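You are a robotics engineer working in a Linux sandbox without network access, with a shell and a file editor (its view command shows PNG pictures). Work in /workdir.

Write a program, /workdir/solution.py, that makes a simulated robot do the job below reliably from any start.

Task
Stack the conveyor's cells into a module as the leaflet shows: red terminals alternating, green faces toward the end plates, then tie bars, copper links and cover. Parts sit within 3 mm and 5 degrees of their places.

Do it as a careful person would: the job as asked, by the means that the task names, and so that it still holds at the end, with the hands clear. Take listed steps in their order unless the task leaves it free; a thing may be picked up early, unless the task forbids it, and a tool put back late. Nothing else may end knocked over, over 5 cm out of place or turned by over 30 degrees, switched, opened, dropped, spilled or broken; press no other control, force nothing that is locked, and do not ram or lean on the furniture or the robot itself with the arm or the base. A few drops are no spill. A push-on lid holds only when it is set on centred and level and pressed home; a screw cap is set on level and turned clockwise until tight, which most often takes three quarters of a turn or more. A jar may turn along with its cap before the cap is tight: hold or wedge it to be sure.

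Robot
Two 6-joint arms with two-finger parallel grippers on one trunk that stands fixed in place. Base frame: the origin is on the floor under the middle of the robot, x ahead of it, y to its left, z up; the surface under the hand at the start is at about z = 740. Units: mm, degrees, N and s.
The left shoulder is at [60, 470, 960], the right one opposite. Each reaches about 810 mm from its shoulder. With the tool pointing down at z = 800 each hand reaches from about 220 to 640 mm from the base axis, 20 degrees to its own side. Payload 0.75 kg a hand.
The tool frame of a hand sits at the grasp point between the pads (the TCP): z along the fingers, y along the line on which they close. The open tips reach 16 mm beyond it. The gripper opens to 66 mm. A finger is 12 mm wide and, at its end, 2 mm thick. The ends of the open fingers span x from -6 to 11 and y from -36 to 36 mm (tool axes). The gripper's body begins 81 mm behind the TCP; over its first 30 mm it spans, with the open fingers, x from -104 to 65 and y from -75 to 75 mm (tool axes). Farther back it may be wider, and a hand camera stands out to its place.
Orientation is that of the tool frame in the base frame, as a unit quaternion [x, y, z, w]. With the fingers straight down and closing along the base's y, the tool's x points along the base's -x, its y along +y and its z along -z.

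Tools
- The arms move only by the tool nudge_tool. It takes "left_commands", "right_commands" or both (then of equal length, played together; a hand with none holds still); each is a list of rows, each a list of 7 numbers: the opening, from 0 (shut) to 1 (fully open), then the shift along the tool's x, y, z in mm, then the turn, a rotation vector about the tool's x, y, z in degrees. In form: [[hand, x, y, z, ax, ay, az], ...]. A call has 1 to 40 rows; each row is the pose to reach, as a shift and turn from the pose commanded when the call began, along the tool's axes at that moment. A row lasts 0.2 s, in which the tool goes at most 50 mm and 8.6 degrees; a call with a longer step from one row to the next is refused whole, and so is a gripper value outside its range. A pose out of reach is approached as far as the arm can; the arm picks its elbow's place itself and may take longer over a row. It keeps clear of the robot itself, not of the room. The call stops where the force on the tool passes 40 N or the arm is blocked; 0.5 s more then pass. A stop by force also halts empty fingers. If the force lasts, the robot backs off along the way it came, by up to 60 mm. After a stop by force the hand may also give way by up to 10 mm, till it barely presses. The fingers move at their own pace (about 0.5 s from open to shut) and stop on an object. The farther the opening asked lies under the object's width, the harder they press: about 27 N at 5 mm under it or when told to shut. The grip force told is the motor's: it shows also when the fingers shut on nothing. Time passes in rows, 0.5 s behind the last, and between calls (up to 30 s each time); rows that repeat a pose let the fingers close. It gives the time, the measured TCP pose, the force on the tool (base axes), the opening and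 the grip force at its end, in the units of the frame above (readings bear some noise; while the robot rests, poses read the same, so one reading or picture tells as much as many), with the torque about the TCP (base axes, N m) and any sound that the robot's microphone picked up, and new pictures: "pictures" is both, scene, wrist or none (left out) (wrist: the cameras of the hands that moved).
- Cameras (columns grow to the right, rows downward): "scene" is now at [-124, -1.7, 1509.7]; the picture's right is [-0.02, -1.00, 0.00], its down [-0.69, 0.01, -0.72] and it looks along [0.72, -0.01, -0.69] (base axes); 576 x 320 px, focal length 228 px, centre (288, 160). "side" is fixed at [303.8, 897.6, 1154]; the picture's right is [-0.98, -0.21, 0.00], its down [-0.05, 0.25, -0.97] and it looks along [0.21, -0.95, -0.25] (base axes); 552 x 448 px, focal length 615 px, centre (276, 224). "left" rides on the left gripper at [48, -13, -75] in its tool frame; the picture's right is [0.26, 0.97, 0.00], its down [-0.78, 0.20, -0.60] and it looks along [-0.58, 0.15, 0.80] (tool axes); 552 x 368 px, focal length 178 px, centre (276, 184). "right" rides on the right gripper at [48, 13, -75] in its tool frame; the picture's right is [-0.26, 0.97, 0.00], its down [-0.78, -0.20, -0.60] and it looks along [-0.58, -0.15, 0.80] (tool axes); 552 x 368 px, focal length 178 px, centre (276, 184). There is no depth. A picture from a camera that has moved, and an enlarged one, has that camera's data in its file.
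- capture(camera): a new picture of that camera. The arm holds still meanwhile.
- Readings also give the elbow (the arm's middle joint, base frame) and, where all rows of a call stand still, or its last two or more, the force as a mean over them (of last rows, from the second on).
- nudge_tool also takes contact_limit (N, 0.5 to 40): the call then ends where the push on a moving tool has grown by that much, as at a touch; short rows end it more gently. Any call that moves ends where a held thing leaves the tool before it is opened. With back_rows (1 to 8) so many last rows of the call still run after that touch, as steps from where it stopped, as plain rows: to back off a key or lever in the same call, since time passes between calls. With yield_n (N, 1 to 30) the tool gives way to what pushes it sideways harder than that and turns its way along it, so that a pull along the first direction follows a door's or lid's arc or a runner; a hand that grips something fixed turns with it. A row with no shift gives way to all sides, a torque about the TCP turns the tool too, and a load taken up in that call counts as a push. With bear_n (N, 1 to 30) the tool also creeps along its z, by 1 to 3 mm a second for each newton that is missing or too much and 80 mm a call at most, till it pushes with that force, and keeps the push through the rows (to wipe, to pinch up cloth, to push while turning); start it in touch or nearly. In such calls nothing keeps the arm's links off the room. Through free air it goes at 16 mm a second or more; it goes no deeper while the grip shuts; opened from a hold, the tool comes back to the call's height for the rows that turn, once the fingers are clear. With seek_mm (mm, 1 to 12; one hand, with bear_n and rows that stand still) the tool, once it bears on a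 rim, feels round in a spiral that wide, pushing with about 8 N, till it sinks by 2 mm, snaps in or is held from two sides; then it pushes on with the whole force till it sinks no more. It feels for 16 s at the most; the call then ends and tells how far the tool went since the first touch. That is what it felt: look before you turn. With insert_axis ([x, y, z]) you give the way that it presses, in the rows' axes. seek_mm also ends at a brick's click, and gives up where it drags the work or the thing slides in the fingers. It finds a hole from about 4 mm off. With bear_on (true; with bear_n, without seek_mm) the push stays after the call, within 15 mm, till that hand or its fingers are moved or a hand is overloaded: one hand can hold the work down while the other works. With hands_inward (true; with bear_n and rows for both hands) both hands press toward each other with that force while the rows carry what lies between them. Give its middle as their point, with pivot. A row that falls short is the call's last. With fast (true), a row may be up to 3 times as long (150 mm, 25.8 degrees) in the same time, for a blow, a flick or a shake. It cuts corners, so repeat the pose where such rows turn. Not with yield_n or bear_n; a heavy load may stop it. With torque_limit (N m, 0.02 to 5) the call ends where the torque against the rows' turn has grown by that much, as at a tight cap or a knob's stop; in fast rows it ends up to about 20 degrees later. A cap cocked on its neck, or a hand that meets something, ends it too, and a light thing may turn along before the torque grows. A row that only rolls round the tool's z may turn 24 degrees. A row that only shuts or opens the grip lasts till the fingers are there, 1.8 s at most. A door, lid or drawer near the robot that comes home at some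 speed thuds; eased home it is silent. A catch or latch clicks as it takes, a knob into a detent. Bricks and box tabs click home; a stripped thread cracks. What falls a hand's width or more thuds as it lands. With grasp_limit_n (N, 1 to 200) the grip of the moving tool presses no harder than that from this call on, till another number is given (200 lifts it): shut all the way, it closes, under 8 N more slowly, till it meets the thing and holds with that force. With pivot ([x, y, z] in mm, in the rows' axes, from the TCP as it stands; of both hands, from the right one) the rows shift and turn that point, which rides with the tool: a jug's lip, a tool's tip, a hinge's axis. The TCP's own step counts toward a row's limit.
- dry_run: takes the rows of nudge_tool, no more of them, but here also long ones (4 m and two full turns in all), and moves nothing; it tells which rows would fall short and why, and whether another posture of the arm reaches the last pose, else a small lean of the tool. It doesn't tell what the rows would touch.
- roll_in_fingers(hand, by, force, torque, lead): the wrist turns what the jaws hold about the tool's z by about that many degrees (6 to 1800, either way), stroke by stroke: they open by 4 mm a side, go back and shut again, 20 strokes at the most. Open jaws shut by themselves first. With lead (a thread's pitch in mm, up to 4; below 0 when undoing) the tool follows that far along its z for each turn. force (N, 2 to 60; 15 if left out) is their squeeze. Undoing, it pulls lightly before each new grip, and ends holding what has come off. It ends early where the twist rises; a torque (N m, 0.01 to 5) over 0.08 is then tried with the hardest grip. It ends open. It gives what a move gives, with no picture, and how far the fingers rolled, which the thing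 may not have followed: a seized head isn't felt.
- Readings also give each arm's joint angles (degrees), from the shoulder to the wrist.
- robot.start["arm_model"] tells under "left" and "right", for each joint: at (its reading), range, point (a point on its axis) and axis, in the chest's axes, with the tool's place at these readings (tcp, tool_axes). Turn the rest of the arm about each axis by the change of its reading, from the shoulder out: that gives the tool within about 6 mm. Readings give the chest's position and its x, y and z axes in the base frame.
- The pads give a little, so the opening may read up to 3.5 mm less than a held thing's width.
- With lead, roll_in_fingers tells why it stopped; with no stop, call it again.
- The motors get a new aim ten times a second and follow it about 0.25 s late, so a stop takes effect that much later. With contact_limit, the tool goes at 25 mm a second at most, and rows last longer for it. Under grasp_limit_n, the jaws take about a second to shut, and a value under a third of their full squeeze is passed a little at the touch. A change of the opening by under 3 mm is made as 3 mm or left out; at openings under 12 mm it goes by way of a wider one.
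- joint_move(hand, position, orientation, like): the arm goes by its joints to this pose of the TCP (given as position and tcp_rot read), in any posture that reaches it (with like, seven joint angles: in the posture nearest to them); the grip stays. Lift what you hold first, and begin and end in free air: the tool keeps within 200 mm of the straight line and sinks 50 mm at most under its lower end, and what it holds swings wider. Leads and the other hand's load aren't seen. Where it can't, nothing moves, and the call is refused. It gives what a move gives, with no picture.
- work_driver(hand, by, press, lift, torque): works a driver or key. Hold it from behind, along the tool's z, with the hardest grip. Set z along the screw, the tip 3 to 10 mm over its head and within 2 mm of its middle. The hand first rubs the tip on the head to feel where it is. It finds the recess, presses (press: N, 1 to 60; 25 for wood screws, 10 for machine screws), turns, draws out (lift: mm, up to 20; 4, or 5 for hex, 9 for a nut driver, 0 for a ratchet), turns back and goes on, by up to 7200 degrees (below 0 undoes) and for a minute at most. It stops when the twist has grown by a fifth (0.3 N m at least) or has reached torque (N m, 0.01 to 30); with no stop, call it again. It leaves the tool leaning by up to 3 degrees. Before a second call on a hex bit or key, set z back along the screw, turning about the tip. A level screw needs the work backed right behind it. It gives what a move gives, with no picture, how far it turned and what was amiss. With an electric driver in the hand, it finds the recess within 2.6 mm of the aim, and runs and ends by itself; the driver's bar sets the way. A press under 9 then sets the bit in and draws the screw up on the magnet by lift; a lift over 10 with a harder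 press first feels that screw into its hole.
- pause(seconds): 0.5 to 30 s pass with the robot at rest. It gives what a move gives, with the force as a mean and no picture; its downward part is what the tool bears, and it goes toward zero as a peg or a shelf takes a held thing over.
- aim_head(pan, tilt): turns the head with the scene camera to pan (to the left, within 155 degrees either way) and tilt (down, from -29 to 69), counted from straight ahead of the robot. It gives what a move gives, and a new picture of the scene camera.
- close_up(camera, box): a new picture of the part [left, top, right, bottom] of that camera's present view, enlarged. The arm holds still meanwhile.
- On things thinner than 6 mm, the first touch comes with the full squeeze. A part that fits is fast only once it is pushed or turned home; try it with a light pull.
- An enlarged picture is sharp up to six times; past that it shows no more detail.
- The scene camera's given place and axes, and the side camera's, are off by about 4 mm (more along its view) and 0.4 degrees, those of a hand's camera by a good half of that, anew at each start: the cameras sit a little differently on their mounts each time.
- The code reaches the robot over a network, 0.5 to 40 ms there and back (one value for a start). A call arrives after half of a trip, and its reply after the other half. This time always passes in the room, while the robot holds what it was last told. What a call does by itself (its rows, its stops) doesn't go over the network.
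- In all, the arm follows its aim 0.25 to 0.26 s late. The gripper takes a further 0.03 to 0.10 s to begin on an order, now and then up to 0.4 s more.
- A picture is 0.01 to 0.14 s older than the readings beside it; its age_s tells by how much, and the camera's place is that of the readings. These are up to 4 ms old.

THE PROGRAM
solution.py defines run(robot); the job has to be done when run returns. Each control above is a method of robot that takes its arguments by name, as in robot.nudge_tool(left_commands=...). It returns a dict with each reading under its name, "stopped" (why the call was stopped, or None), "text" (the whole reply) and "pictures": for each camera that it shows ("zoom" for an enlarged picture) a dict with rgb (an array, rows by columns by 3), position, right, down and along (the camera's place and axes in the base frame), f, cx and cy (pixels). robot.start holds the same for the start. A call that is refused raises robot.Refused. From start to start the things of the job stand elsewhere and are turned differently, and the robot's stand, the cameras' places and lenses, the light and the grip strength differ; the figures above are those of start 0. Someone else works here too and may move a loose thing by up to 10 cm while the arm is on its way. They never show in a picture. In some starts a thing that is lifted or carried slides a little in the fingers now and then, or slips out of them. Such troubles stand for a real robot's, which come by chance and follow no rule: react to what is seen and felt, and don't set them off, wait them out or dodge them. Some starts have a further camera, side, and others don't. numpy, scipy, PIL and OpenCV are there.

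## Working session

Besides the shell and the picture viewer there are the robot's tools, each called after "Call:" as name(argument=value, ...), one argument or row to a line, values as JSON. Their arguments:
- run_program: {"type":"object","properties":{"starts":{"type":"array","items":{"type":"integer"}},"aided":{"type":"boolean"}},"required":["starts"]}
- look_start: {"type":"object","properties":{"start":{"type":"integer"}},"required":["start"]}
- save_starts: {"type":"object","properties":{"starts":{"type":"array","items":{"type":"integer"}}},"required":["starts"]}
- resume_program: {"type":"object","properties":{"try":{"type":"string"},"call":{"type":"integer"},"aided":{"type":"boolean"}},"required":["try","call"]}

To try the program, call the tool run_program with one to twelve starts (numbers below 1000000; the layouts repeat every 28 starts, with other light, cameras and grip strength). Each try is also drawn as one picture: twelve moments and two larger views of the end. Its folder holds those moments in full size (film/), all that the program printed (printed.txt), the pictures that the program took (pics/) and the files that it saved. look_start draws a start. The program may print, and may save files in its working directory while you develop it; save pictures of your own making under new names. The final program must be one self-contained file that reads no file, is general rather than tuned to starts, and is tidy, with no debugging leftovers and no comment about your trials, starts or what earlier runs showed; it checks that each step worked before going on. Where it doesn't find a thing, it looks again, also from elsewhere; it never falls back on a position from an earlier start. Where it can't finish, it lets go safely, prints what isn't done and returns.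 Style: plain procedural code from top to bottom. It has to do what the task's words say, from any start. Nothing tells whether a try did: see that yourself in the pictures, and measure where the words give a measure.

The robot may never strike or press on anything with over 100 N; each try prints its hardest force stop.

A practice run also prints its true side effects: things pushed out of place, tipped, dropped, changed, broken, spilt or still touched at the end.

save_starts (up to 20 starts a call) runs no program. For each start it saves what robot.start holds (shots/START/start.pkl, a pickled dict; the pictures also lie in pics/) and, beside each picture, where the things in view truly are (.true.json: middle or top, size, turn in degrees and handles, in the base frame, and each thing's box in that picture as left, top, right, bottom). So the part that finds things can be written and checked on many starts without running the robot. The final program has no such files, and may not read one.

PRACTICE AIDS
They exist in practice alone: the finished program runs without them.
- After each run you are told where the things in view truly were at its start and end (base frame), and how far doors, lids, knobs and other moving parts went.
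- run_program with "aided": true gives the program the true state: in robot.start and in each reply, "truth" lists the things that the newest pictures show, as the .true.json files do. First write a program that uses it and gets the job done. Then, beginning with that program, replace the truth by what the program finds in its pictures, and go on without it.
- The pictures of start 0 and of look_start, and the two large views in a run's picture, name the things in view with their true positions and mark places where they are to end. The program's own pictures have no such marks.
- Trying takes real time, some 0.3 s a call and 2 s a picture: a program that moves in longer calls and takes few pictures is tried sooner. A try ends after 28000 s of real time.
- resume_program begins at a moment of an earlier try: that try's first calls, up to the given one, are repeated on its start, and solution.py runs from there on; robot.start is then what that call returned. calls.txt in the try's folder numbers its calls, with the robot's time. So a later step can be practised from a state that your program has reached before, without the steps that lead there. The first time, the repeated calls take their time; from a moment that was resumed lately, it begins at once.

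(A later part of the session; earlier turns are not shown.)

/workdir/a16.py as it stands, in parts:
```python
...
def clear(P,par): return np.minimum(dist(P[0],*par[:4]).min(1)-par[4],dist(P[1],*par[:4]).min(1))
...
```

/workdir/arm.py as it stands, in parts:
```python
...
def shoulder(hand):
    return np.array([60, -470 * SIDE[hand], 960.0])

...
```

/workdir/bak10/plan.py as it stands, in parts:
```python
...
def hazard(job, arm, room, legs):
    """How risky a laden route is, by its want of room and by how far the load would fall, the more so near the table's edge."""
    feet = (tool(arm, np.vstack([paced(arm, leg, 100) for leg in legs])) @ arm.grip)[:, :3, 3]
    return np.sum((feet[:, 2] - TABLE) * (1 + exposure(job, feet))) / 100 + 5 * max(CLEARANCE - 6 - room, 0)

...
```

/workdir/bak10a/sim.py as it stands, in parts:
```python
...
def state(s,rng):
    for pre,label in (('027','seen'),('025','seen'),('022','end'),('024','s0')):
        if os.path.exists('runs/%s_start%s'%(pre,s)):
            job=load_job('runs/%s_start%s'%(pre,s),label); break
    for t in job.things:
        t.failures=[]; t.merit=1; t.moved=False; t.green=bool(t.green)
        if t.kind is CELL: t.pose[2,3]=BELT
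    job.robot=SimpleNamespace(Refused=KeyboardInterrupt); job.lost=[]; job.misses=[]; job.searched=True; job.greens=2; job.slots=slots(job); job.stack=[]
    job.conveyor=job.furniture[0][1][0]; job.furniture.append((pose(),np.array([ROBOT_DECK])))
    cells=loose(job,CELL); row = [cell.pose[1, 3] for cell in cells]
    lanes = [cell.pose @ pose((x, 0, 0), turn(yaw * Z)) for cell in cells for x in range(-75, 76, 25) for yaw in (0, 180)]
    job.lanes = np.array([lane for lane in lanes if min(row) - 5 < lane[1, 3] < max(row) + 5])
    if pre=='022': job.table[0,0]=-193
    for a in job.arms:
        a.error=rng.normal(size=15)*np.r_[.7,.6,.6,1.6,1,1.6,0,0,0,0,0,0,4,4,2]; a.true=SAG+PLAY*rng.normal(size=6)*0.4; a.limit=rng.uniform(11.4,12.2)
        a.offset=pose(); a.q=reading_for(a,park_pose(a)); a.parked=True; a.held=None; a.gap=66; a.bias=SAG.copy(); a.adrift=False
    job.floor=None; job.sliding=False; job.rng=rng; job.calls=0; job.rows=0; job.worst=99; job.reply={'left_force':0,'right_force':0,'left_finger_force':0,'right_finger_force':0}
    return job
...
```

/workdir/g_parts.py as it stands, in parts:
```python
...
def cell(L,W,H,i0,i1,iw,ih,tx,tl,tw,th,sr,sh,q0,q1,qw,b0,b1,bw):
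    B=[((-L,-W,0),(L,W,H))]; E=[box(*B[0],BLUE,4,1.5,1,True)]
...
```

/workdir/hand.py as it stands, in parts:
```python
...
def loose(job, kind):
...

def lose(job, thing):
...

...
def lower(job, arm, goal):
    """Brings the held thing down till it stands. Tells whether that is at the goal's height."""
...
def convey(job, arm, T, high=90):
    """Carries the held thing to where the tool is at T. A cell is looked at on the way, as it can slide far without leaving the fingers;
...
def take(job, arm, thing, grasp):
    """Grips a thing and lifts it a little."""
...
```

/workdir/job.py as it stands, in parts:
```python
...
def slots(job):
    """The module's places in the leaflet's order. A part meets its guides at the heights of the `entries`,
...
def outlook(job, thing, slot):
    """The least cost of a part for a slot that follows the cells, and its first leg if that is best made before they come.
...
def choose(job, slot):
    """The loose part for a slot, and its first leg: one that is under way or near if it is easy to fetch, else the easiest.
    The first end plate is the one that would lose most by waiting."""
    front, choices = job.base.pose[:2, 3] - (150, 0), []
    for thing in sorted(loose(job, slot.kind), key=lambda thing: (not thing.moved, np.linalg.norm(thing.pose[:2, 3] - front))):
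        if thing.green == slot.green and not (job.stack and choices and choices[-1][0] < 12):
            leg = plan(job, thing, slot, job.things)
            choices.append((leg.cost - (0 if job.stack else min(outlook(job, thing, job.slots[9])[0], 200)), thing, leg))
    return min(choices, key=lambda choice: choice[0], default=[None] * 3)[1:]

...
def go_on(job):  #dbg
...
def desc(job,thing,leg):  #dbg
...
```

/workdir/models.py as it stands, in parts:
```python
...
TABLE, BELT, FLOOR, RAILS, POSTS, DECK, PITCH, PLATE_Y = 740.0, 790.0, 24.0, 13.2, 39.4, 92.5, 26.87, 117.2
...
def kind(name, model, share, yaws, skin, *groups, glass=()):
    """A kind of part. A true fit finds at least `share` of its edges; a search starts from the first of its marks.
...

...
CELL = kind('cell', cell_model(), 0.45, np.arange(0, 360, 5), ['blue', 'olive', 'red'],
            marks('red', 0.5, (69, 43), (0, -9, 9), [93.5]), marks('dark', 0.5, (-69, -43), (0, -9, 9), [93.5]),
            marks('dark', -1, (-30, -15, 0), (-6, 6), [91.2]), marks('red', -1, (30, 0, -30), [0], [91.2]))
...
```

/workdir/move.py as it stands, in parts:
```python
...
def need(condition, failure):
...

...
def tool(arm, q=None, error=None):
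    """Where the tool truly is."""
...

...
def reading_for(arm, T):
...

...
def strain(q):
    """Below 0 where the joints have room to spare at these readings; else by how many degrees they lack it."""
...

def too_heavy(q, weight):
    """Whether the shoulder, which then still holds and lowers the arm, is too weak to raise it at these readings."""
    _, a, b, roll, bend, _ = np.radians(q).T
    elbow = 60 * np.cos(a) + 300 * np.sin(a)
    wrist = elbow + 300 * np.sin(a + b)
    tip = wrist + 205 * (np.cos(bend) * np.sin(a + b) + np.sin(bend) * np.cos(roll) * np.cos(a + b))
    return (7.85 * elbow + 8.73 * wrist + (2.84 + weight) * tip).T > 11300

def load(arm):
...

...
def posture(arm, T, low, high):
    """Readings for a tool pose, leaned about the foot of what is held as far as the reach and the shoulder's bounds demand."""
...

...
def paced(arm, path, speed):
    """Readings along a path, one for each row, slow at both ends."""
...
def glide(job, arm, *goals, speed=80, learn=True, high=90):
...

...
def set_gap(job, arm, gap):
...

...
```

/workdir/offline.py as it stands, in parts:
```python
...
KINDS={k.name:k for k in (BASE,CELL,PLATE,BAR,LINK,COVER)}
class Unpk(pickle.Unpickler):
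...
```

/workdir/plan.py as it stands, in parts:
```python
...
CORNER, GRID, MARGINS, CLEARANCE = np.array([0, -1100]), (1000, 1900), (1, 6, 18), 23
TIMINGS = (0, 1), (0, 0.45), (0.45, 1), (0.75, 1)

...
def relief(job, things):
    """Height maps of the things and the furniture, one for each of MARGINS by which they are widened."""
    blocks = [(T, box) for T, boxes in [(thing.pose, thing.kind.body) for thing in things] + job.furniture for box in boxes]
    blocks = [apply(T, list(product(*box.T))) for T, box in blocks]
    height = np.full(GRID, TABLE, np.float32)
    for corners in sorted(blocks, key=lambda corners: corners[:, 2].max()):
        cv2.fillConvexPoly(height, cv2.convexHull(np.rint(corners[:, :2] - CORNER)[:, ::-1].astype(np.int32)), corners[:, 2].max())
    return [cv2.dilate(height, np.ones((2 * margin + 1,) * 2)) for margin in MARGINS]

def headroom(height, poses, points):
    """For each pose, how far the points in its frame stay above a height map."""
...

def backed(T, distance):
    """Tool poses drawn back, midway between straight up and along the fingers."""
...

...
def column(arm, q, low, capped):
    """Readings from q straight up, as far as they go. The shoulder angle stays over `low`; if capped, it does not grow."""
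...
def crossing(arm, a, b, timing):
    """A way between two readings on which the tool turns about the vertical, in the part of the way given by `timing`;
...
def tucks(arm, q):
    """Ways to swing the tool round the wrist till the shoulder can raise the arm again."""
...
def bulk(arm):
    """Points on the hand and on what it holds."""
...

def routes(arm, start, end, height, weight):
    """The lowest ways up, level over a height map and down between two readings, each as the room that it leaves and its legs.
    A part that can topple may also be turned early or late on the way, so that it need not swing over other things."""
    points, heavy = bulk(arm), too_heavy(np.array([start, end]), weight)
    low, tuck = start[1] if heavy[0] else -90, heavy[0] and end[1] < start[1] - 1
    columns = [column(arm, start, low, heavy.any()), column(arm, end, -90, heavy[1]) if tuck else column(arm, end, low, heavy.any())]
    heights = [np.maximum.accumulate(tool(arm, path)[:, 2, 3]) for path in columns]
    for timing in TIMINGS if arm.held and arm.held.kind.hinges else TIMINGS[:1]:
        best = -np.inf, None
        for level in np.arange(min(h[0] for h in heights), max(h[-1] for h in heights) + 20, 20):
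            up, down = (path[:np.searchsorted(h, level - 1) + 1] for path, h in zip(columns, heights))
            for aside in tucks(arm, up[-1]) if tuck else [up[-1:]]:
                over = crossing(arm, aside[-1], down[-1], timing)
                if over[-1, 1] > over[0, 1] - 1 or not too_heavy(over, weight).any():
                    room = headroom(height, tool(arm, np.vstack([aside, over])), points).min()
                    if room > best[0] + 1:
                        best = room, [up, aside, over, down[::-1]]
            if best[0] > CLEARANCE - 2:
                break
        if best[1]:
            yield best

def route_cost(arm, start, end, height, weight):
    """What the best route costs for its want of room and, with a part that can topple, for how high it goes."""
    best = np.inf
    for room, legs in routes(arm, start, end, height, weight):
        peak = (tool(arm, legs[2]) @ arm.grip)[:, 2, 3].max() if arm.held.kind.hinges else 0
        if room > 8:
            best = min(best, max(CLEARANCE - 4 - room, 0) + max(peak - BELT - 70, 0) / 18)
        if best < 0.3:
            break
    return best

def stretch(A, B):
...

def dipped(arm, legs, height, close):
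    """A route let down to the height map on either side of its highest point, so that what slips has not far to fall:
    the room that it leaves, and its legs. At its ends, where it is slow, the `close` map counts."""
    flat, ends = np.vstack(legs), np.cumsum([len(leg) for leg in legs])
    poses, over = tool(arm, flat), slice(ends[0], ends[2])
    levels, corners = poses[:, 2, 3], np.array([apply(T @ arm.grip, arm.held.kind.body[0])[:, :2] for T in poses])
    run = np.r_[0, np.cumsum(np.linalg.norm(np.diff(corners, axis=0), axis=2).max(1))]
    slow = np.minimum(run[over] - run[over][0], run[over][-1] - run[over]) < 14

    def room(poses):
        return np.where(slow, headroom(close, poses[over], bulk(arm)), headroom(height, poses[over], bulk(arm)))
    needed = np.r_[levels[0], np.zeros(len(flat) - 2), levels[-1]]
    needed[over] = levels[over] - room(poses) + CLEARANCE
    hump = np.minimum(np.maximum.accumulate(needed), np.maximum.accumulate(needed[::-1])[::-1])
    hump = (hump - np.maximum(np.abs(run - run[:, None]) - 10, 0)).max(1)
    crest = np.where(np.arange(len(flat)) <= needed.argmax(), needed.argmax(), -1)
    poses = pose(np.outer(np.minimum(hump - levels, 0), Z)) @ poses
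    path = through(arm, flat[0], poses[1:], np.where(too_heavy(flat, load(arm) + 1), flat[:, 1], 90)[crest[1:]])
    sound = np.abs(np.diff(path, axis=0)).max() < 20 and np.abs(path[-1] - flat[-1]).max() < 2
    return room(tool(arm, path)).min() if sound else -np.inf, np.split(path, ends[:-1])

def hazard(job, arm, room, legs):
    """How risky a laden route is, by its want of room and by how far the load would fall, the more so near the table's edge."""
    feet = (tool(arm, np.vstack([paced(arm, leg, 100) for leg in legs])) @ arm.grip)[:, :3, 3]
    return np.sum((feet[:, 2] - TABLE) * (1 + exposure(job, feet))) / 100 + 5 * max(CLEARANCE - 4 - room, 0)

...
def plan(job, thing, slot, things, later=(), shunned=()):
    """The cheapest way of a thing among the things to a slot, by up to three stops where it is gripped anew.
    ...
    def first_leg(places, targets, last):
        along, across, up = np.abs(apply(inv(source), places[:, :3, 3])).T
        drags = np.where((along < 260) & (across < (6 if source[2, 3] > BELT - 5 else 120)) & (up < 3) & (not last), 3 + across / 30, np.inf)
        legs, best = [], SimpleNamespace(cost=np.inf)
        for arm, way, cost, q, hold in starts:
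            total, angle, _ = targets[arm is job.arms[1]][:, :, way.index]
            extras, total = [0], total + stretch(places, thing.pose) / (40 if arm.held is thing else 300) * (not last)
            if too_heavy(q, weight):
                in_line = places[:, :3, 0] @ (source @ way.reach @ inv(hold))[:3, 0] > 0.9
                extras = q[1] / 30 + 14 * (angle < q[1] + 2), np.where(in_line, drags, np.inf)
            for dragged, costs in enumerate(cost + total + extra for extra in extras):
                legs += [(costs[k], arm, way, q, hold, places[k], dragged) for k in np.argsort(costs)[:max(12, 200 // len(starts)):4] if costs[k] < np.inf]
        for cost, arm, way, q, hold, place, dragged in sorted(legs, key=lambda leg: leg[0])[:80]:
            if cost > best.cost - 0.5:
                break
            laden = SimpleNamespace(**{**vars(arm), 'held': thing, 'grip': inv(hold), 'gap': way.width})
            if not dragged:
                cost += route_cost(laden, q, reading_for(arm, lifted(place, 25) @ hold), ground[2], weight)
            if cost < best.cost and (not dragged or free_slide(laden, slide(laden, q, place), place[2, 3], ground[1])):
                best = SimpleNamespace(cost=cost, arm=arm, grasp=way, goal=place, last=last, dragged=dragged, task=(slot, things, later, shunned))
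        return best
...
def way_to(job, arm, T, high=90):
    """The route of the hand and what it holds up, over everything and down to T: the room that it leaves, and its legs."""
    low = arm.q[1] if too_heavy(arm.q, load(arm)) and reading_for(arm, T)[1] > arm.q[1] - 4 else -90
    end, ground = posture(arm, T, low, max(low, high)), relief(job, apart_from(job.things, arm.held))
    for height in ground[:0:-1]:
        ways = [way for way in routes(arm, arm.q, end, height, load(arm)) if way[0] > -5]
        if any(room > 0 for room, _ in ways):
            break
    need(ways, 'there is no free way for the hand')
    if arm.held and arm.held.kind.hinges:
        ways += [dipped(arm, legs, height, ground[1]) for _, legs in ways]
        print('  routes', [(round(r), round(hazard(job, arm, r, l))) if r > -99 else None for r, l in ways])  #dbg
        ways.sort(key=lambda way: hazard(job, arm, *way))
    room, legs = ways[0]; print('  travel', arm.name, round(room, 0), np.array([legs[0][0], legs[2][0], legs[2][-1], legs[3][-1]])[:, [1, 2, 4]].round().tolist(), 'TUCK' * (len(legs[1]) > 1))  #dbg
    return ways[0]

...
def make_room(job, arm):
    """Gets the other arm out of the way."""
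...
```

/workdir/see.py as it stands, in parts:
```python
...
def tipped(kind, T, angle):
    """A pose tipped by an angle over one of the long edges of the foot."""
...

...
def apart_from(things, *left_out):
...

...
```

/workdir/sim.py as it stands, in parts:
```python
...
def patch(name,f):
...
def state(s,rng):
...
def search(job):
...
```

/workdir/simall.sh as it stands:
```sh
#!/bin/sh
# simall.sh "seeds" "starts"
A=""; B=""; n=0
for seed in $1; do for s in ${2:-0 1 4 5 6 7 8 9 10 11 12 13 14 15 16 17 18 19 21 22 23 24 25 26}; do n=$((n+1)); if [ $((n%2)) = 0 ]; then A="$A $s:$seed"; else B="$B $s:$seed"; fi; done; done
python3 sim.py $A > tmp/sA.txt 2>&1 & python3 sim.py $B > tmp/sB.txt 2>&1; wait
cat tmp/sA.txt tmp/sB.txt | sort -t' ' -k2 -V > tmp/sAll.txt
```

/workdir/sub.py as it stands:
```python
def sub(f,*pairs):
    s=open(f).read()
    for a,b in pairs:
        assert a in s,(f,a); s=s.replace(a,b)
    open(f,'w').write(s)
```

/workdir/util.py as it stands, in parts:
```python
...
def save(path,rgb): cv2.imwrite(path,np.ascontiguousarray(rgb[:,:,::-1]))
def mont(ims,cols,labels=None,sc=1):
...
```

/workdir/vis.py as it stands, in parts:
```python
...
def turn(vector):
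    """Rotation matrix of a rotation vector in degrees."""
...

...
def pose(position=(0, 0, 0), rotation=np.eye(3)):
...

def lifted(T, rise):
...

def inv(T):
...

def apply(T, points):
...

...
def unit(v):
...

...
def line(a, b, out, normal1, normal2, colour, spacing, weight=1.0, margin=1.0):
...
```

View /workdir/tmp/m.png

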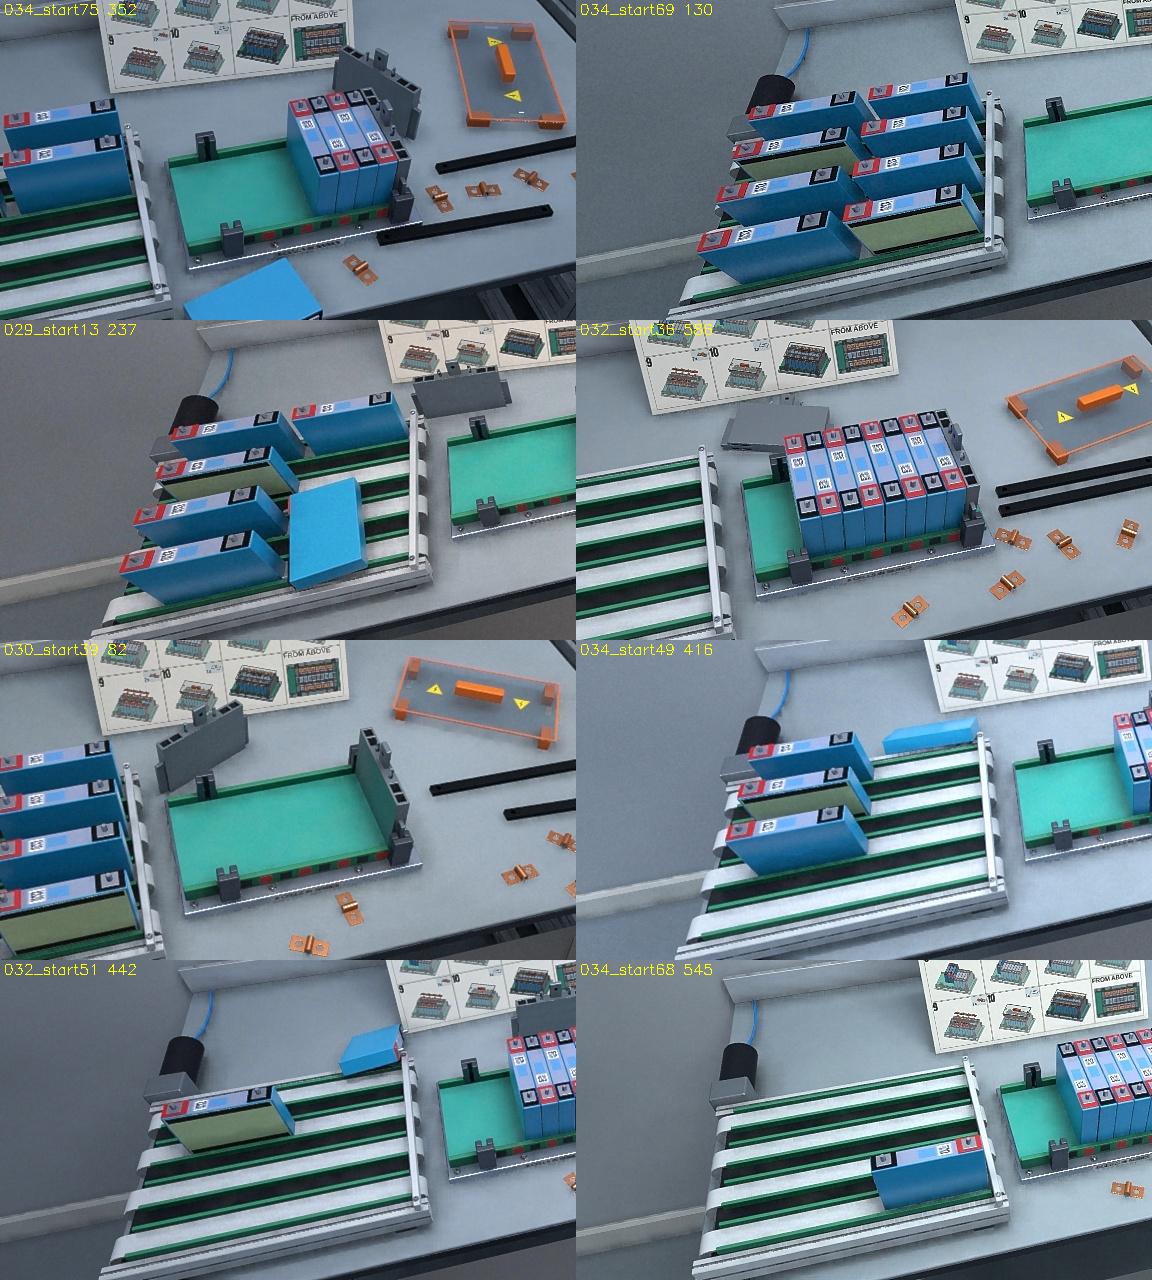

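```bash
cd /workdir && cat > a40.py <<'EOF'
"""record the carries of cells in the sim: a40.py start:seed ... -> tmp/routes_S.pkl"""
import sim, sys, copy, contextlib
from offline import *
import plan as PL
real=PL.way_to; REC=[]
def way_to(job,arm,T,high=90):
    r=real(job,arm,T,high)
    if arm.held and arm.held.kind.hinges:
        b=io.BytesIO()
        class Pk(pickle.Pickler):
            def persistent_id(s,o):
                if isinstance(o,SimpleNamespace) and KINDS.get(getattr(o,'name',None)) is o: return o.name
        j=SimpleNamespace(**{k:v for k,v in vars(job).items() if k in('things','furniture','base','table','arms','conveyor','stack')})
        Pk(b).dump((j,arm,T,high)); REC.append(b.getvalue())
    return r
sim.patch('way_to',way_to); sim.J.LAST=10
for arg in sys.argv[1:]:
    s,seed=arg.split(':'); job=sim.state(s,np.random.default_rng(int(seed)*100+int(s))); REC.clear()
    with contextlib.redirect_stdout(io.StringIO()): sim.J.go_on(job)
    pickle.dump(REC,open('tmp/routes_%s.pkl'%s,'wb')); print(s,len(REC),len(job.stack))
EOF
cat > a41.py <<'EOF'
"""draw recorded carries with the present way_to"""
import sys, contextlib
from offline import *
ims=[]; H=[]; t0=time.time()
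for s in sys.argv[1:]:
    for n,b in enumerate(pickle.load(open('tmp/routes_%s.pkl'%s,'rb'))):
        job,arm,T,high=Unpk(io.BytesIO(b)).load()
        with contextlib.redirect_stdout(io.StringIO()): room,legs=way_to(job,arm,T,high)
        path=np.vstack([paced(arm,l,110) for l in legs]); feet=tool(arm,path)@arm.grip; peak=feet[:,2,3].max()-TABLE
        H.append((peak,room,len(path),(feet[:,2,3]-TABLE>120).sum(),hazard(job,arm,room,legs),max(map(lean_of,feet))))
        if peak>135:
            h=relief(job,apart_from(job.things,arm.held))[0]; c=job.base.pose[:2,3]-CORNER
            im=cv2.cvtColor(np.clip(255-(h-TABLE)*1.6,40,255).astype(np.uint8),cv2.COLOR_GRAY2RGB)
            for F in feet[::2]:
                a,e=(apply(F,[(-74,0,0),(74,0,0)])[:,:2]-CORNER)[:,::-1].astype(int)
                cv2.line(im,tuple(a),tuple(e),(255,0,0) if F[2,3]-TABLE>120 else (0,160,0),2)
            a=(feet[0,:2,3]-CORNER)[::-1].astype(int); cv2.circle(im,tuple(a),9,(0,0,255),-1)
            im=im[int(c[0])-240:int(c[0])+280,int(c[1])-220:int(c[1])+580][::-1,::-1]
            hv=too_heavy(path[[0,-1]],load(arm))
            ims.append((np.ascontiguousarray(im),'%s/%d %s %s %.0f'%(s,n,arm.name[0],''.join('H' if x else '-' for x in hv),peak)))
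H=np.array(H); print(len(H),'high',len(ims),'mean peak %.0f room %.0f rows %.0f high rows %.1f hazard %.1f tilt %.0f'%tuple(H.mean(0)),'min room',np.sort(H[:,1])[:6].round(),'%.1fs each'%((time.time()-t0)/len(H)))
if ims: save('tmp/m.png',mont([i[0] for i in ims[:20]],4,[i[1] for i in ims[:20]],0.4))
EOF
(python3 a40.py 0:1 12:1 6:1 & python3 a40.py 13:1 1:1 22:1; wait) && python3 a41.py 0 13 12 1 6 22
```

```text
13 13 10
1 16 10
22 19 10
0 18 10
12 21 10
6 16 10
103 high 37 mean peak 119 room 22 rows 30 high rows 6.0 hazard 35.1 tilt 12 min room [18. 18. 20. 20. 20. 21.] 0.1s each
```

View /workdir/tmp/m.png

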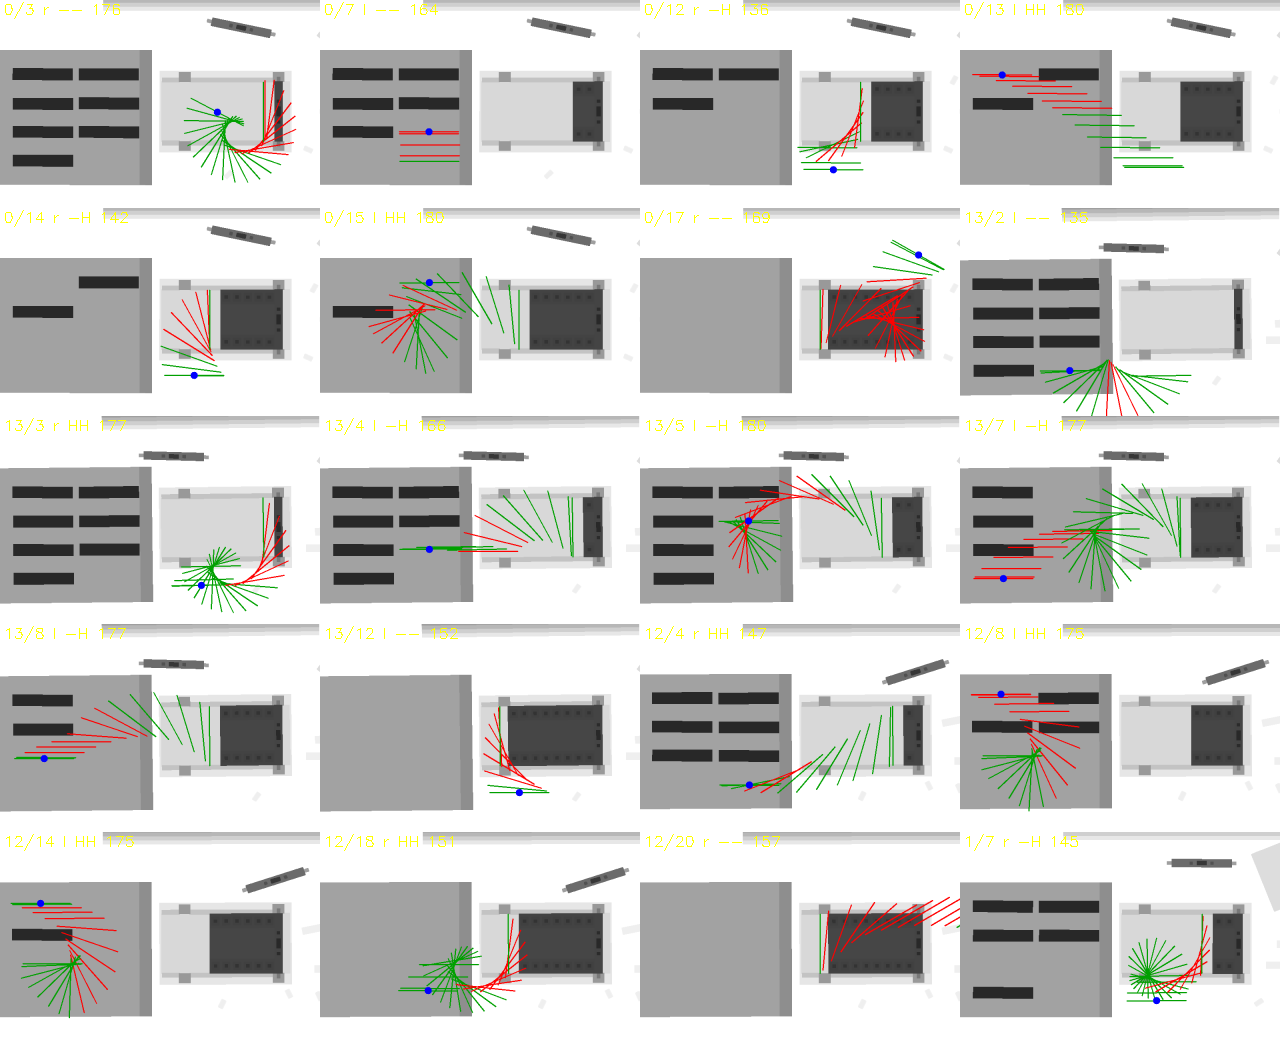

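```bash
cd /workdir && cat a34.py | head -30; python3 a34.py 2>&1 | cut -c1-170 | tail -32
```

```text
import glob,re
for f in sorted(glob.glob('runs/02[3-9]_*/out.txt')+glob.glob('runs/03*/out.txt')):
    L=open(f).read().splitlines()
    for i,l in enumerate(L):
        if 'left the tool' in l:
            pl=next(k for k in L[i::-1] if k.startswith('PLAN'))
            prev=next(k for k in L[i-1::-1] if k.startswith('  '))
            lost=next((k for k in L[i:i+8] if k.startswith('LOST')),''); fo=next((k for k in L[i:i+60] if k.startswith(('FOUND','PLAN'))),'')
            g=lambda s:[round(float(v)) for v in re.search(r'\[(.*?)\]',s)[1].split()] if '[' in s else None
            print(f[5:-8],re.search(r'row \d+',l)[0],prev.split()[0],pl.split(' [')[0][-5:],'from',g(pl),'lost',g(lost),fo[:5],g(fo))
023_start4 row 6 gap  cell from [420, 12, 762] lost [425, 15, 788] PLAN  [425, 15, 788]
024_start0 row 6 travel  cell from [339, 282, 790] lost None PLAN  [292, -102, 740]
024_start0 row 7 gap  cell from [289, -92, 740] lost None PLAN  [295, -87, 740]
024_start4 row 40 travel  cell from [406, 264, 790] lost None PLAN  [471, 36, 762]
026_start15 row 7 gap plate from [464, -190, 764] lost [464, -189, 794] FOUND [460, -192, 764]
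026_start8 row 30 travel  cell from [307, -34, 740] lost [462, -217, 799] FOUND [458, -207, 764]
027_start12 row 37 travel  cell from [600, 185, 790] lost [460, 182, 817] FOUND [457, 180, 790]
027_start12 row 7 gap  cell from [457, 180, 790] lost [460, 178, 821] FOUND [455, 182, 790]
029_start13 row 18 travel  cell from [474, 270, 790] lost [382, 253, 928] PLAN  [546, 271, 790]
029_start13 row 24 travel  cell from [330, 435, 790] lost [455, -38, 825] FOUND [458, -24, 764]
030_start39 row 7 gap plate from [619, -78, 740] lost [620, -75, 768] FOUND [618, -77, 740]
030_start39 row 7 travel plate from [436, -147, 764] lost [446, -161, 913]  None
030_start39 row 3 travel  cell from [544, 124, 790] lost [547, 113, 844] FOUND [544, 125, 790]
030_start39 row 6 gap  cell from [298, -83, 740] lost [299, -84, 769] FOUND [297, -86, 740]
031_start12 row 6 gap  cell from [383, 22, 790] lost [384, 23, 823] FOUND [385, 20, 790]
031_start22 row 13 travel  cell from [333, -151, 740] lost [404, -178, 918] FOUND [326, -154, 740]
032_start36 row 8 gap  cell from [335, 330, 790] lost [340, 328, 822] FOUND [339, 329, 790]
032_start38 row 5 travel  cell from [279, -37, 740] lost [282, -34, 845]  None
032_start51 row 40 travel  cell from [550, 339, 790] lost [529, 112, 954]  None
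034_start49 row 4 travel  cell from [404, 168, 790] lost [406, 165, 847] FOUND [406, 170, 790]
034_start49 row 4 travel  cell from [548, 168, 790] lost [542, 152, 854] FOUND [563, 164, 808]
034_start68 row 5 gap  cell from [381, 16, 790] lost [391, 16, 819] FOUND [388, 15, 791]
034_start68 row 7 gap  cell from [388, 15, 791] lost [393, 17, 821]  None
034_start69 row 20 travel plate from [639, 100, 740] lost [460, -63, 810] FOUND [474, -63, 764]
034_start69 row 7 gap  cell from [337, 263, 790] lost [343, 261, 823] FOUND [312, 262, 804]
036_start49 row 8 travel plate from [627, 3, 740] lost [633, -37, 810] FOUND [652, -30, 740]
036_start49 row 8 before plate from [413, -175, 764] lost [451, -258, 804] FOUND [452, -255, 764]
036_start49 row 4 travel plate from [452, -255, 764] lost [456, -254, 831] FOUND [452, -256, 764]
036_start69 row 6 gap plate from [661, -101, 740] lost [663, -100, 773] FOUND [659, -101, 740]
```

```bash
cd /workdir && python3 - <<'EOF'
from sub import sub
s=open('plan.py').read()
a=s.index('def routes(arm'); b=s.index('def route_cost(')
s=s[:a]+'''def corners(arm, poses):
    """Where two opposite corners of the held thing, or of the fingers, lie in plan at tool poses."""
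    ends = apply(arm.grip, arm.held.kind.body[0]) if arm.held else np.outer((-30, 30), Y)
    return poses[..., :2, :] @ np.c_[ends, (1, 1)].T

def apart(a, b):
    return np.linalg.norm(a - b, axis=-2).max(-1)

def clearance(arm, poses, ground, every=1):
    """The headroom of the hand and its load along paths of poses. At their ends, where they are slow, the first of two height maps counts."""
    places, points = corners(arm, poses), bulk(arm)[::every]
    slow = np.minimum(apart(places, places[..., :1, :, :]), apart(places, places[..., -1:, :, :])) < 14
    room = np.zeros(slow.shape)
    room[slow], room[~slow] = headroom(ground[0], poses[slow], points), headroom(ground[1], poses[~slow], points)
    return room

def uphill(paths, weight):
    """By how many degrees paths of readings would have the shoulder rise where it is too weak for that."""
    return (np.maximum(-np.diff(paths[..., 1]), 0) * too_heavy(paths[..., 1:, :], weight)).sum(-1)

def bent(arm, path, ground, weight):
    """A level path bent sideways and turned on the way, so that it leads round what stands high. The bends are found by trial."""
    shares, draws = np.linspace(0, 1, 40), np.random.default_rng(3).normal(size=(10, 120, 4, 3))
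    T = tool(arm, np.transpose([np.interp(shares, np.linspace(0, 1, len(path)), angles) for angles in path.T]))
    blend = np.transpose([np.interp(shares, (0, 0.1, 0.35, 0.65, 0.9, 1), knot) for knot in np.eye(6)[1:-1]])
    feet, best = (T @ arm.grip)[:, :3, 3], np.array([np.full((4, 3), size) for size in (-35, 35)])
    for draw in draws:
        bends = np.concatenate([best, best.mean(0) + (best.std(0) + 3) * draw])
        steps = blend @ bends
        poses = pose(feet + steps * (1, 1, 0), turn((steps[..., 2:] * Z).reshape(-1, 3)).reshape(*steps.shape, 3)) @ pose(-feet) @ T
        paths, places = reading_for(arm, poses.reshape(-1, 4, 4)).reshape(len(bends), -1, 6), corners(arm, poses)
        faults = np.maximum(strain(paths) - max(strain(path).max(), -2), 0).sum(1) + np.maximum(np.abs(np.diff(paths, axis=1)) - 12, 0).sum((1, 2))
        costs = np.clip(CLEARANCE - clearance(arm, poses, ground, 4), 0, 30).sum(1) + 10 * faults + 30 * uphill(paths, weight)
        costs += (apart(places[:, 1:], places[:, :-1]) ** 2).sum(1) / 100
        best = bends[np.argsort(costs)[:12]]
    return paths[costs.argmin()]

def route(arm, start, end, ground, weight, timing=(0, 1), bend=False):
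    """The lowest way up, level over two height maps and down between two readings: the room that it leaves, and its legs."""
    heavy = too_heavy(np.array([start, end]), weight)
    low, tuck = start[1] if heavy[0] else -90, heavy[0] and end[1] < start[1] - 1
    columns = [column(arm, start, low, heavy.any()), column(arm, end, -90, heavy[1]) if tuck else column(arm, end, low, heavy.any())]
    heights, best = [np.maximum.accumulate(tool(arm, path)[:, 2, 3]) for path in columns], (-np.inf, None)
    for level in np.arange(min(h[0] for h in heights), max(h[-1] for h in heights) + 20, 20):
        up, down = (path[:np.searchsorted(h, level - 1) + 1] for path, h in zip(columns, heights))
        for aside in tucks(arm, up[-1]) if tuck else [up[-1:]]:
            overs = [crossing(arm, aside[-1], down[-1], timing)]
            if bend and clearance(arm, tool(arm, overs[0][[0, -1]]), ground).min() > CLEARANCE - 2:
                overs.append(bent(arm, overs[0], ground, weight))
            for over in overs:
                room = clearance(arm, tool(arm, np.vstack([aside, over])), ground).min()
                if room > best[0] + 1 and best[0] < CLEARANCE - 2 and uphill(over, weight) < 1 and np.abs(np.diff(over, axis=0)).max() < 20 and strain(over).max() < 4:
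                    best = room, [up, aside, over, down[::-1]]
        if best[0] > CLEARANCE - 2:
            break
    return best

'''+s[b:]
open('plan.py','w').write(s)
sub('plan.py',
('''def route_cost(arm, start, end, height, weight):
    """What the best route costs for its want of room and, with a part that can topple, for how high it goes."""
    best = np.inf
    for room, legs in routes(arm, start, end, height, weight):
        peak = (tool(arm, legs[2]) @ arm.grip)[:, 2, 3].max() if arm.held.kind.hinges else 0
        if room > 8:
            best = min(best, max(CLEARANCE - 4 - room, 0) + max(peak - BELT - 70, 0) / 18)
        if best < 0.3:
            break
    return best
''','''def route_cost(arm, start, end, ground, weight):
    """What a route costs for its want of room and, with a part that can topple, for its length and for how high it has to start."""
    room, legs = route(arm, start, end, ground, weight)
    if room < 8:
        return np.inf
    return max(CLEARANCE - 4 - room, 0) + bool(arm.held.kind.hinges) * (len(legs[2]) / 60 + max((tool(arm, legs[2][0]) @ arm.grip)[2, 3] - BELT - 70, 0) / 40)
'''),
('lifted(place, 25) @ hold), ground[2], weight)','lifted(place, 25) @ hold), ground[1:], weight)'),
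('''def dipped(arm, legs, height, close):
    """A route let down to the height map on either side of its highest point, so that what slips has not far to fall:
    the room that it leaves, and its legs. At its ends, where it is slow, the `close` map counts."""
''','''def dipped(arm, legs, ground):
    """A route let down to the height maps on either side of its highest point, so that what slips has not far to fall:
    the room that it leaves, and its legs."""
'''),
('''    levels, corners = poses[:, 2, 3], np.array([apply(T @ arm.grip, arm.held.kind.body[0])[:, :2] for T in poses])
    run = np.r_[0, np.cumsum(np.linalg.norm(np.diff(corners, axis=0), axis=2).max(1))]
    slow = np.minimum(run[over] - run[over][0], run[over][-1] - run[over]) < 14

    def room(poses):
        return np.where(slow, headroom(close, poses[over], bulk(arm)), headroom(height, poses[over], bulk(arm)))
''','''    levels, places = poses[:, 2, 3], corners(arm, poses)
    run = np.r_[0, np.cumsum(apart(places[1:], places[:-1]))]
'''),
('needed[over] = levels[over] - room(poses) + CLEARANCE','needed[over] = levels[over] - clearance(arm, poses[over], ground) + CLEARANCE'),
('return room(tool(arm, path)).min() if sound','return clearance(arm, tool(arm, path[over]), ground).min() if sound'),
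('''    for height in ground[:0:-1]:
        ways = [way for way in routes(arm, arm.q, end, height, load(arm)) if way[0] > -5]
        if any(room > 0 for room, _ in ways):
            break
    need(ways, 'there is no free way for the hand')
    if arm.held and arm.held.kind.hinges:
        ways += [dipped(arm, legs, height, ground[1]) for _, legs in ways]
''','''    for ground in ground[1:], ground[1:2] * 2:
        ways = [route(arm, arm.q, end, ground, load(arm))]
        if arm.held and arm.held.kind.hinges:
            ways += [route(arm, arm.q, end, ground, load(arm), timing, BEND) for timing in TIMINGS]
        if max(room for room, _ in ways) > 0:
            break
    ways = [way for way in ways if way[0] > -5]
    need(ways, 'there is no free way for the hand')
    if arm.held and arm.held.kind.hinges:
        ways += [dipped(arm, legs, ground) for _, legs in ways]
'''),
('TIMINGS = (0, 1), (0, 0.45), (0.45, 1), (0.75, 1)','TIMINGS = (0, 1), (0, 0.45), (0.45, 1); BEND=True'))
sub('move.py',('''    _, a, b, roll, bend, _ = np.radians(q).T
''','''    _, a, b, roll, bend, _ = np.radians(q).T
'''))
EOF
python3 a41.py 0 13 12 1 6 22
```

```text
103 high 19 mean peak 105 room 22 rows 29 high rows 3.6 hazard 32.0 tilt 11 min room [18. 18. 20. 20. 20. 21.] 1.1s each
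```

View /workdir/tmp/m.png

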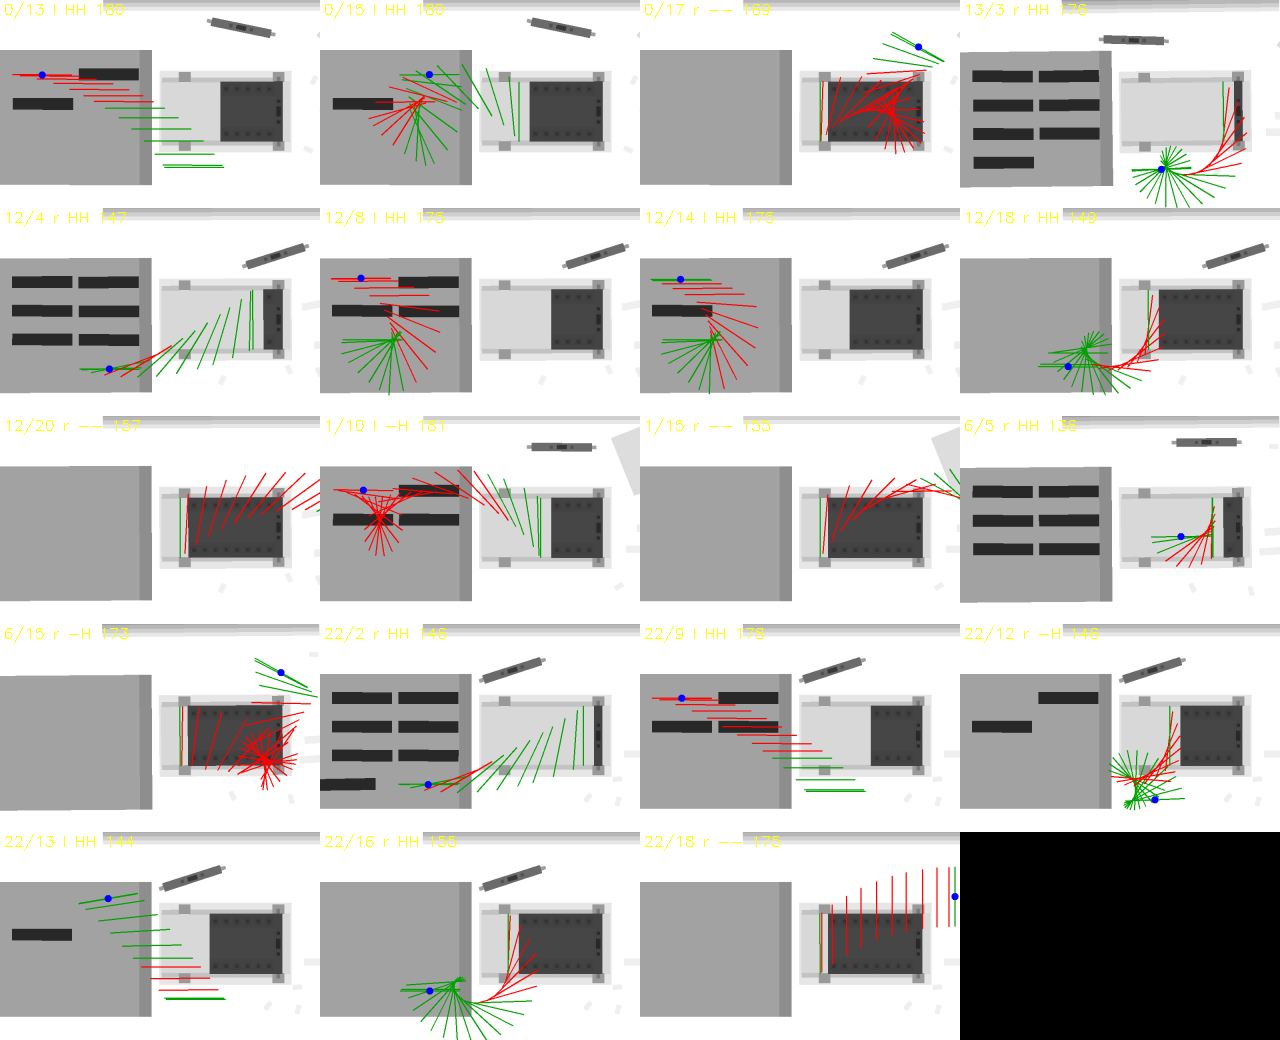

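```bash
cd /workdir && python3 - <<'EOF'
from sub import sub
sub('plan.py',
('''    """A level path bent sideways and turned on the way, so that it leads round what stands high. The bends are found by trial."""
    shares, draws = np.linspace(0, 1, 40), np.random.default_rng(3).normal(size=(10, 120, 4, 3))''',
'''    """A level path bent sideways, turned and leaned on the way, so that it leads round what stands high. The bends are found by sampling."""
    shares, draws = np.linspace(0, 1, 40), np.random.default_rng(3).normal(size=(16, 100, 4, 4))'''),
('''np.array([np.full((4, 3), size) for size in (-35, 35)])
''','''np.full((3, 4, 4), 45) * np.reshape((-1, 0, 1), (3, 1, 1))
    across = 0.15 * unit(np.cross(feet - shoulder(arm.name), Z))
'''),
('''        poses = pose(feet + steps * (1, 1, 0), turn((steps[..., 2:] * Z).reshape(-1, 3)).reshape(*steps.shape, 3)) @ pose(-feet) @ T
''','''        turns = turn((steps[..., 3:] * across).reshape(-1, 3)) @ turn((steps[..., 2:3] * Z).reshape(-1, 3))
        poses = pose(feet + steps[..., :3] * (1, 1, 0), turns.reshape(len(bends), -1, 3, 3)) @ pose(-feet) @ T
'''),
('''.sum(1) / 100
''','''.sum(1) / 100 + (steps[..., 3] ** 2).sum(1) / 5000
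'''))
EOF
python3 a41.py 0 13 12 1 6 22; sed -i 's/^TIMINGS = (0, 1), (0, 0.45), (0.45, 1); BEND=True/TIMINGS = (0, 1),; BEND=True/' plan.py;  python3 a41.py 0 13 12 1 6 22; sed -i 's/^TIMINGS = .*/TIMINGS = (0, 0.5), (0.5, 1); BEND=True/' plan.py;  python3 a41.py 0 13 12 1 6 22
```

```text
103 high 17 mean peak 105 room 22 rows 28 high rows 3.4 hazard 31.9 tilt 11 min room [18. 18. 20. 20. 20. 21.] 1.6s each
103 high 21 mean peak 108 room 22 rows 28 high rows 4.2 hazard 33.2 tilt 11 min room [15. 16. 17. 18. 19. 19.] 0.6s each
103 high 21 mean peak 108 room 22 rows 29 high rows 4.3 hazard 32.9 tilt 12 min room [18. 18. 18. 20. 20. 20.] 1.1s each
```

```bash
cd /workdir && python3 - <<'EOF'
from sub import sub
sub('plan.py',
('''bent sideways, turned and leaned on the way''','''bent sideways and turned on the way'''),
('size=(16, 100, 4, 4)','size=(12, 120, 4, 3)'),
('''np.full((3, 4, 4), 45) * np.reshape((-1, 0, 1), (3, 1, 1))
    across = 0.15 * unit(np.cross(feet - shoulder(arm.name), Z))
''','''np.array([np.full((4, 3), size) for size in (-45, 0, 45)])
'''),
('''        turns = turn((steps[..., 3:] * across).reshape(-1, 3)) @ turn((steps[..., 2:3] * Z).reshape(-1, 3))
        poses = pose(feet + steps[..., :3] * (1, 1, 0), turns.reshape(len(bends), -1, 3, 3)) @ pose(-feet) @ T
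''','''        poses = pose(feet + steps * (1, 1, 0), turn((steps[..., 2:] * Z).reshape(-1, 3)).reshape(*steps.shape, 3)) @ pose(-feet) @ T
'''),
(''' + (steps[..., 3] ** 2).sum(1) / 5000''',''),
('TIMINGS = (0, 0.5), (0.5, 1); BEND=True\n',''),
('''        ways = [route(arm, arm.q, end, ground, load(arm))]
        if arm.held and arm.held.kind.hinges:
            ways += [route(arm, arm.q, end, ground, load(arm), timing, BEND) for timing in TIMINGS]
''','''        ways = [route(arm, arm.q, end, ground, load(arm), timing, tall) for timing in ((0, 1), (0, 0.45), (0.45, 1))[:1 + 2 * tall]]
'''),
('''    end, ground = posture(arm, T, low, max(low, high)), relief(job, apart_from(job.things, arm.held))
    for ground in ground[1:], ground[1:2] * 2:''','''    end, maps = posture(arm, T, low, max(low, high)), relief(job, apart_from(job.things, arm.held))
    tall = bool(arm.held and arm.held.kind.hinges)
    for ground in maps[1:], maps[1:2] * 2:'''),
('''    if arm.held and arm.held.kind.hinges:
        ways += [dipped''','''    if tall:
        ways += [dipped'''),
('''def hazard(job, arm, room, legs):''','''def hazard(job, arm, room, legs):'''),
('5 * max(CLEARANCE - 6 - room, 0)','5 * max(CLEARANCE - 4 - room, 0)'))
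sub('job.py',('''    """The loose part for a slot, and its first leg: one that is under way or near if it is easy to fetch, else the easiest.
    The first end plate is the one that would lose most by waiting."""
    front, choices = job.base.pose[:2, 3] - (150, 0), []
''','''    """The loose part for a slot, and its first leg: one that is under way or near if it is easy to fetch, else the easiest.
    A cell is best not lifted over the one before it in its lane. The first end plate is the one that would lose most by waiting."""
    front, choices = job.base.pose[:2, 3] - (150, 0), []
'''),
('''            choices.append((leg.cost - (0 if job.stack else min(outlook(job, thing, job.slots[9])[0], 200)), thing, leg))
''','''            behind = any((np.abs((thing.pose - cell.pose)[:3, 3] - (0, 170, 0)) < (30, 90, 10)).all() for cell in loose(job, CELL))
            choices.append((leg.cost + 10 * behind - (0 if job.stack else min(outlook(job, thing, job.slots[9])[0], 200)), thing, leg))
'''),('choices[-1][0] < 12','choices[-1][0] < 15'))
EOF
python3 a41.py 0 13 12 1 6 22; (./simall.sh "1" > /dev/null 2>&1 &) ; cat > exp_h.py <<'EOF'
def topple(job, thing, slot, angle, lanes):
    keep_lanes = job.lanes
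    if not lanes: job.lanes = job.lanes[:0]
    leg = plan(job, thing, slot, job.things, [job.base]); arm = leg.arm
    job.lanes = keep_lanes
    print('TOPPLE', desc(job, thing, leg), angle)
    make_room(job, arm)
    take(job, arm, thing, leg.grasp)
    goal = leg.goal
    if thing.kind is CELL and not lanes: goal = job.base.pose @ pose((-150, 60, 0)) @ pose(rotation=turn(90 * Z) if goal[1,0]>0 else turn(-90*Z)); goal = goal @ pose(rotation=turn(-70*Z))
    if thing.kind is CELL and lanes: goal = thing.pose.copy(); goal = arm.source
    convey(job, arm, lifted(goal, 20) @ inv(arm.grip))
    lower(job, arm, goal)
    glide(job, arm, lifted(tipped(thing.kind, goal, angle), 1) @ inv(arm.grip), learn=False)
    arm.held = None
    set_gap(job, arm, 66)
    glide(job, arm, backed(lifted(tool(arm), 30), 60), learn=False)
    lose(job, thing); search(job)
EOF
```

```text
103 high 21 mean peak 108 room 22 rows 29 high rows 4.3 hazard 32.9 tilt 12 min room [18. 18. 18. 20. 20. 20.] 1.0s eachTraceback (most recent call last):
  File "<stdin>", line 2, in <module>
  File "/workdir/sub.py", line 4, in sub
    assert a in s,(f,a); s=s.replace(a,b)
           ^^^^^^
AssertionError: ('plan.py', '5 * max(CLEARANCE - 6 - room, 0)')
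```

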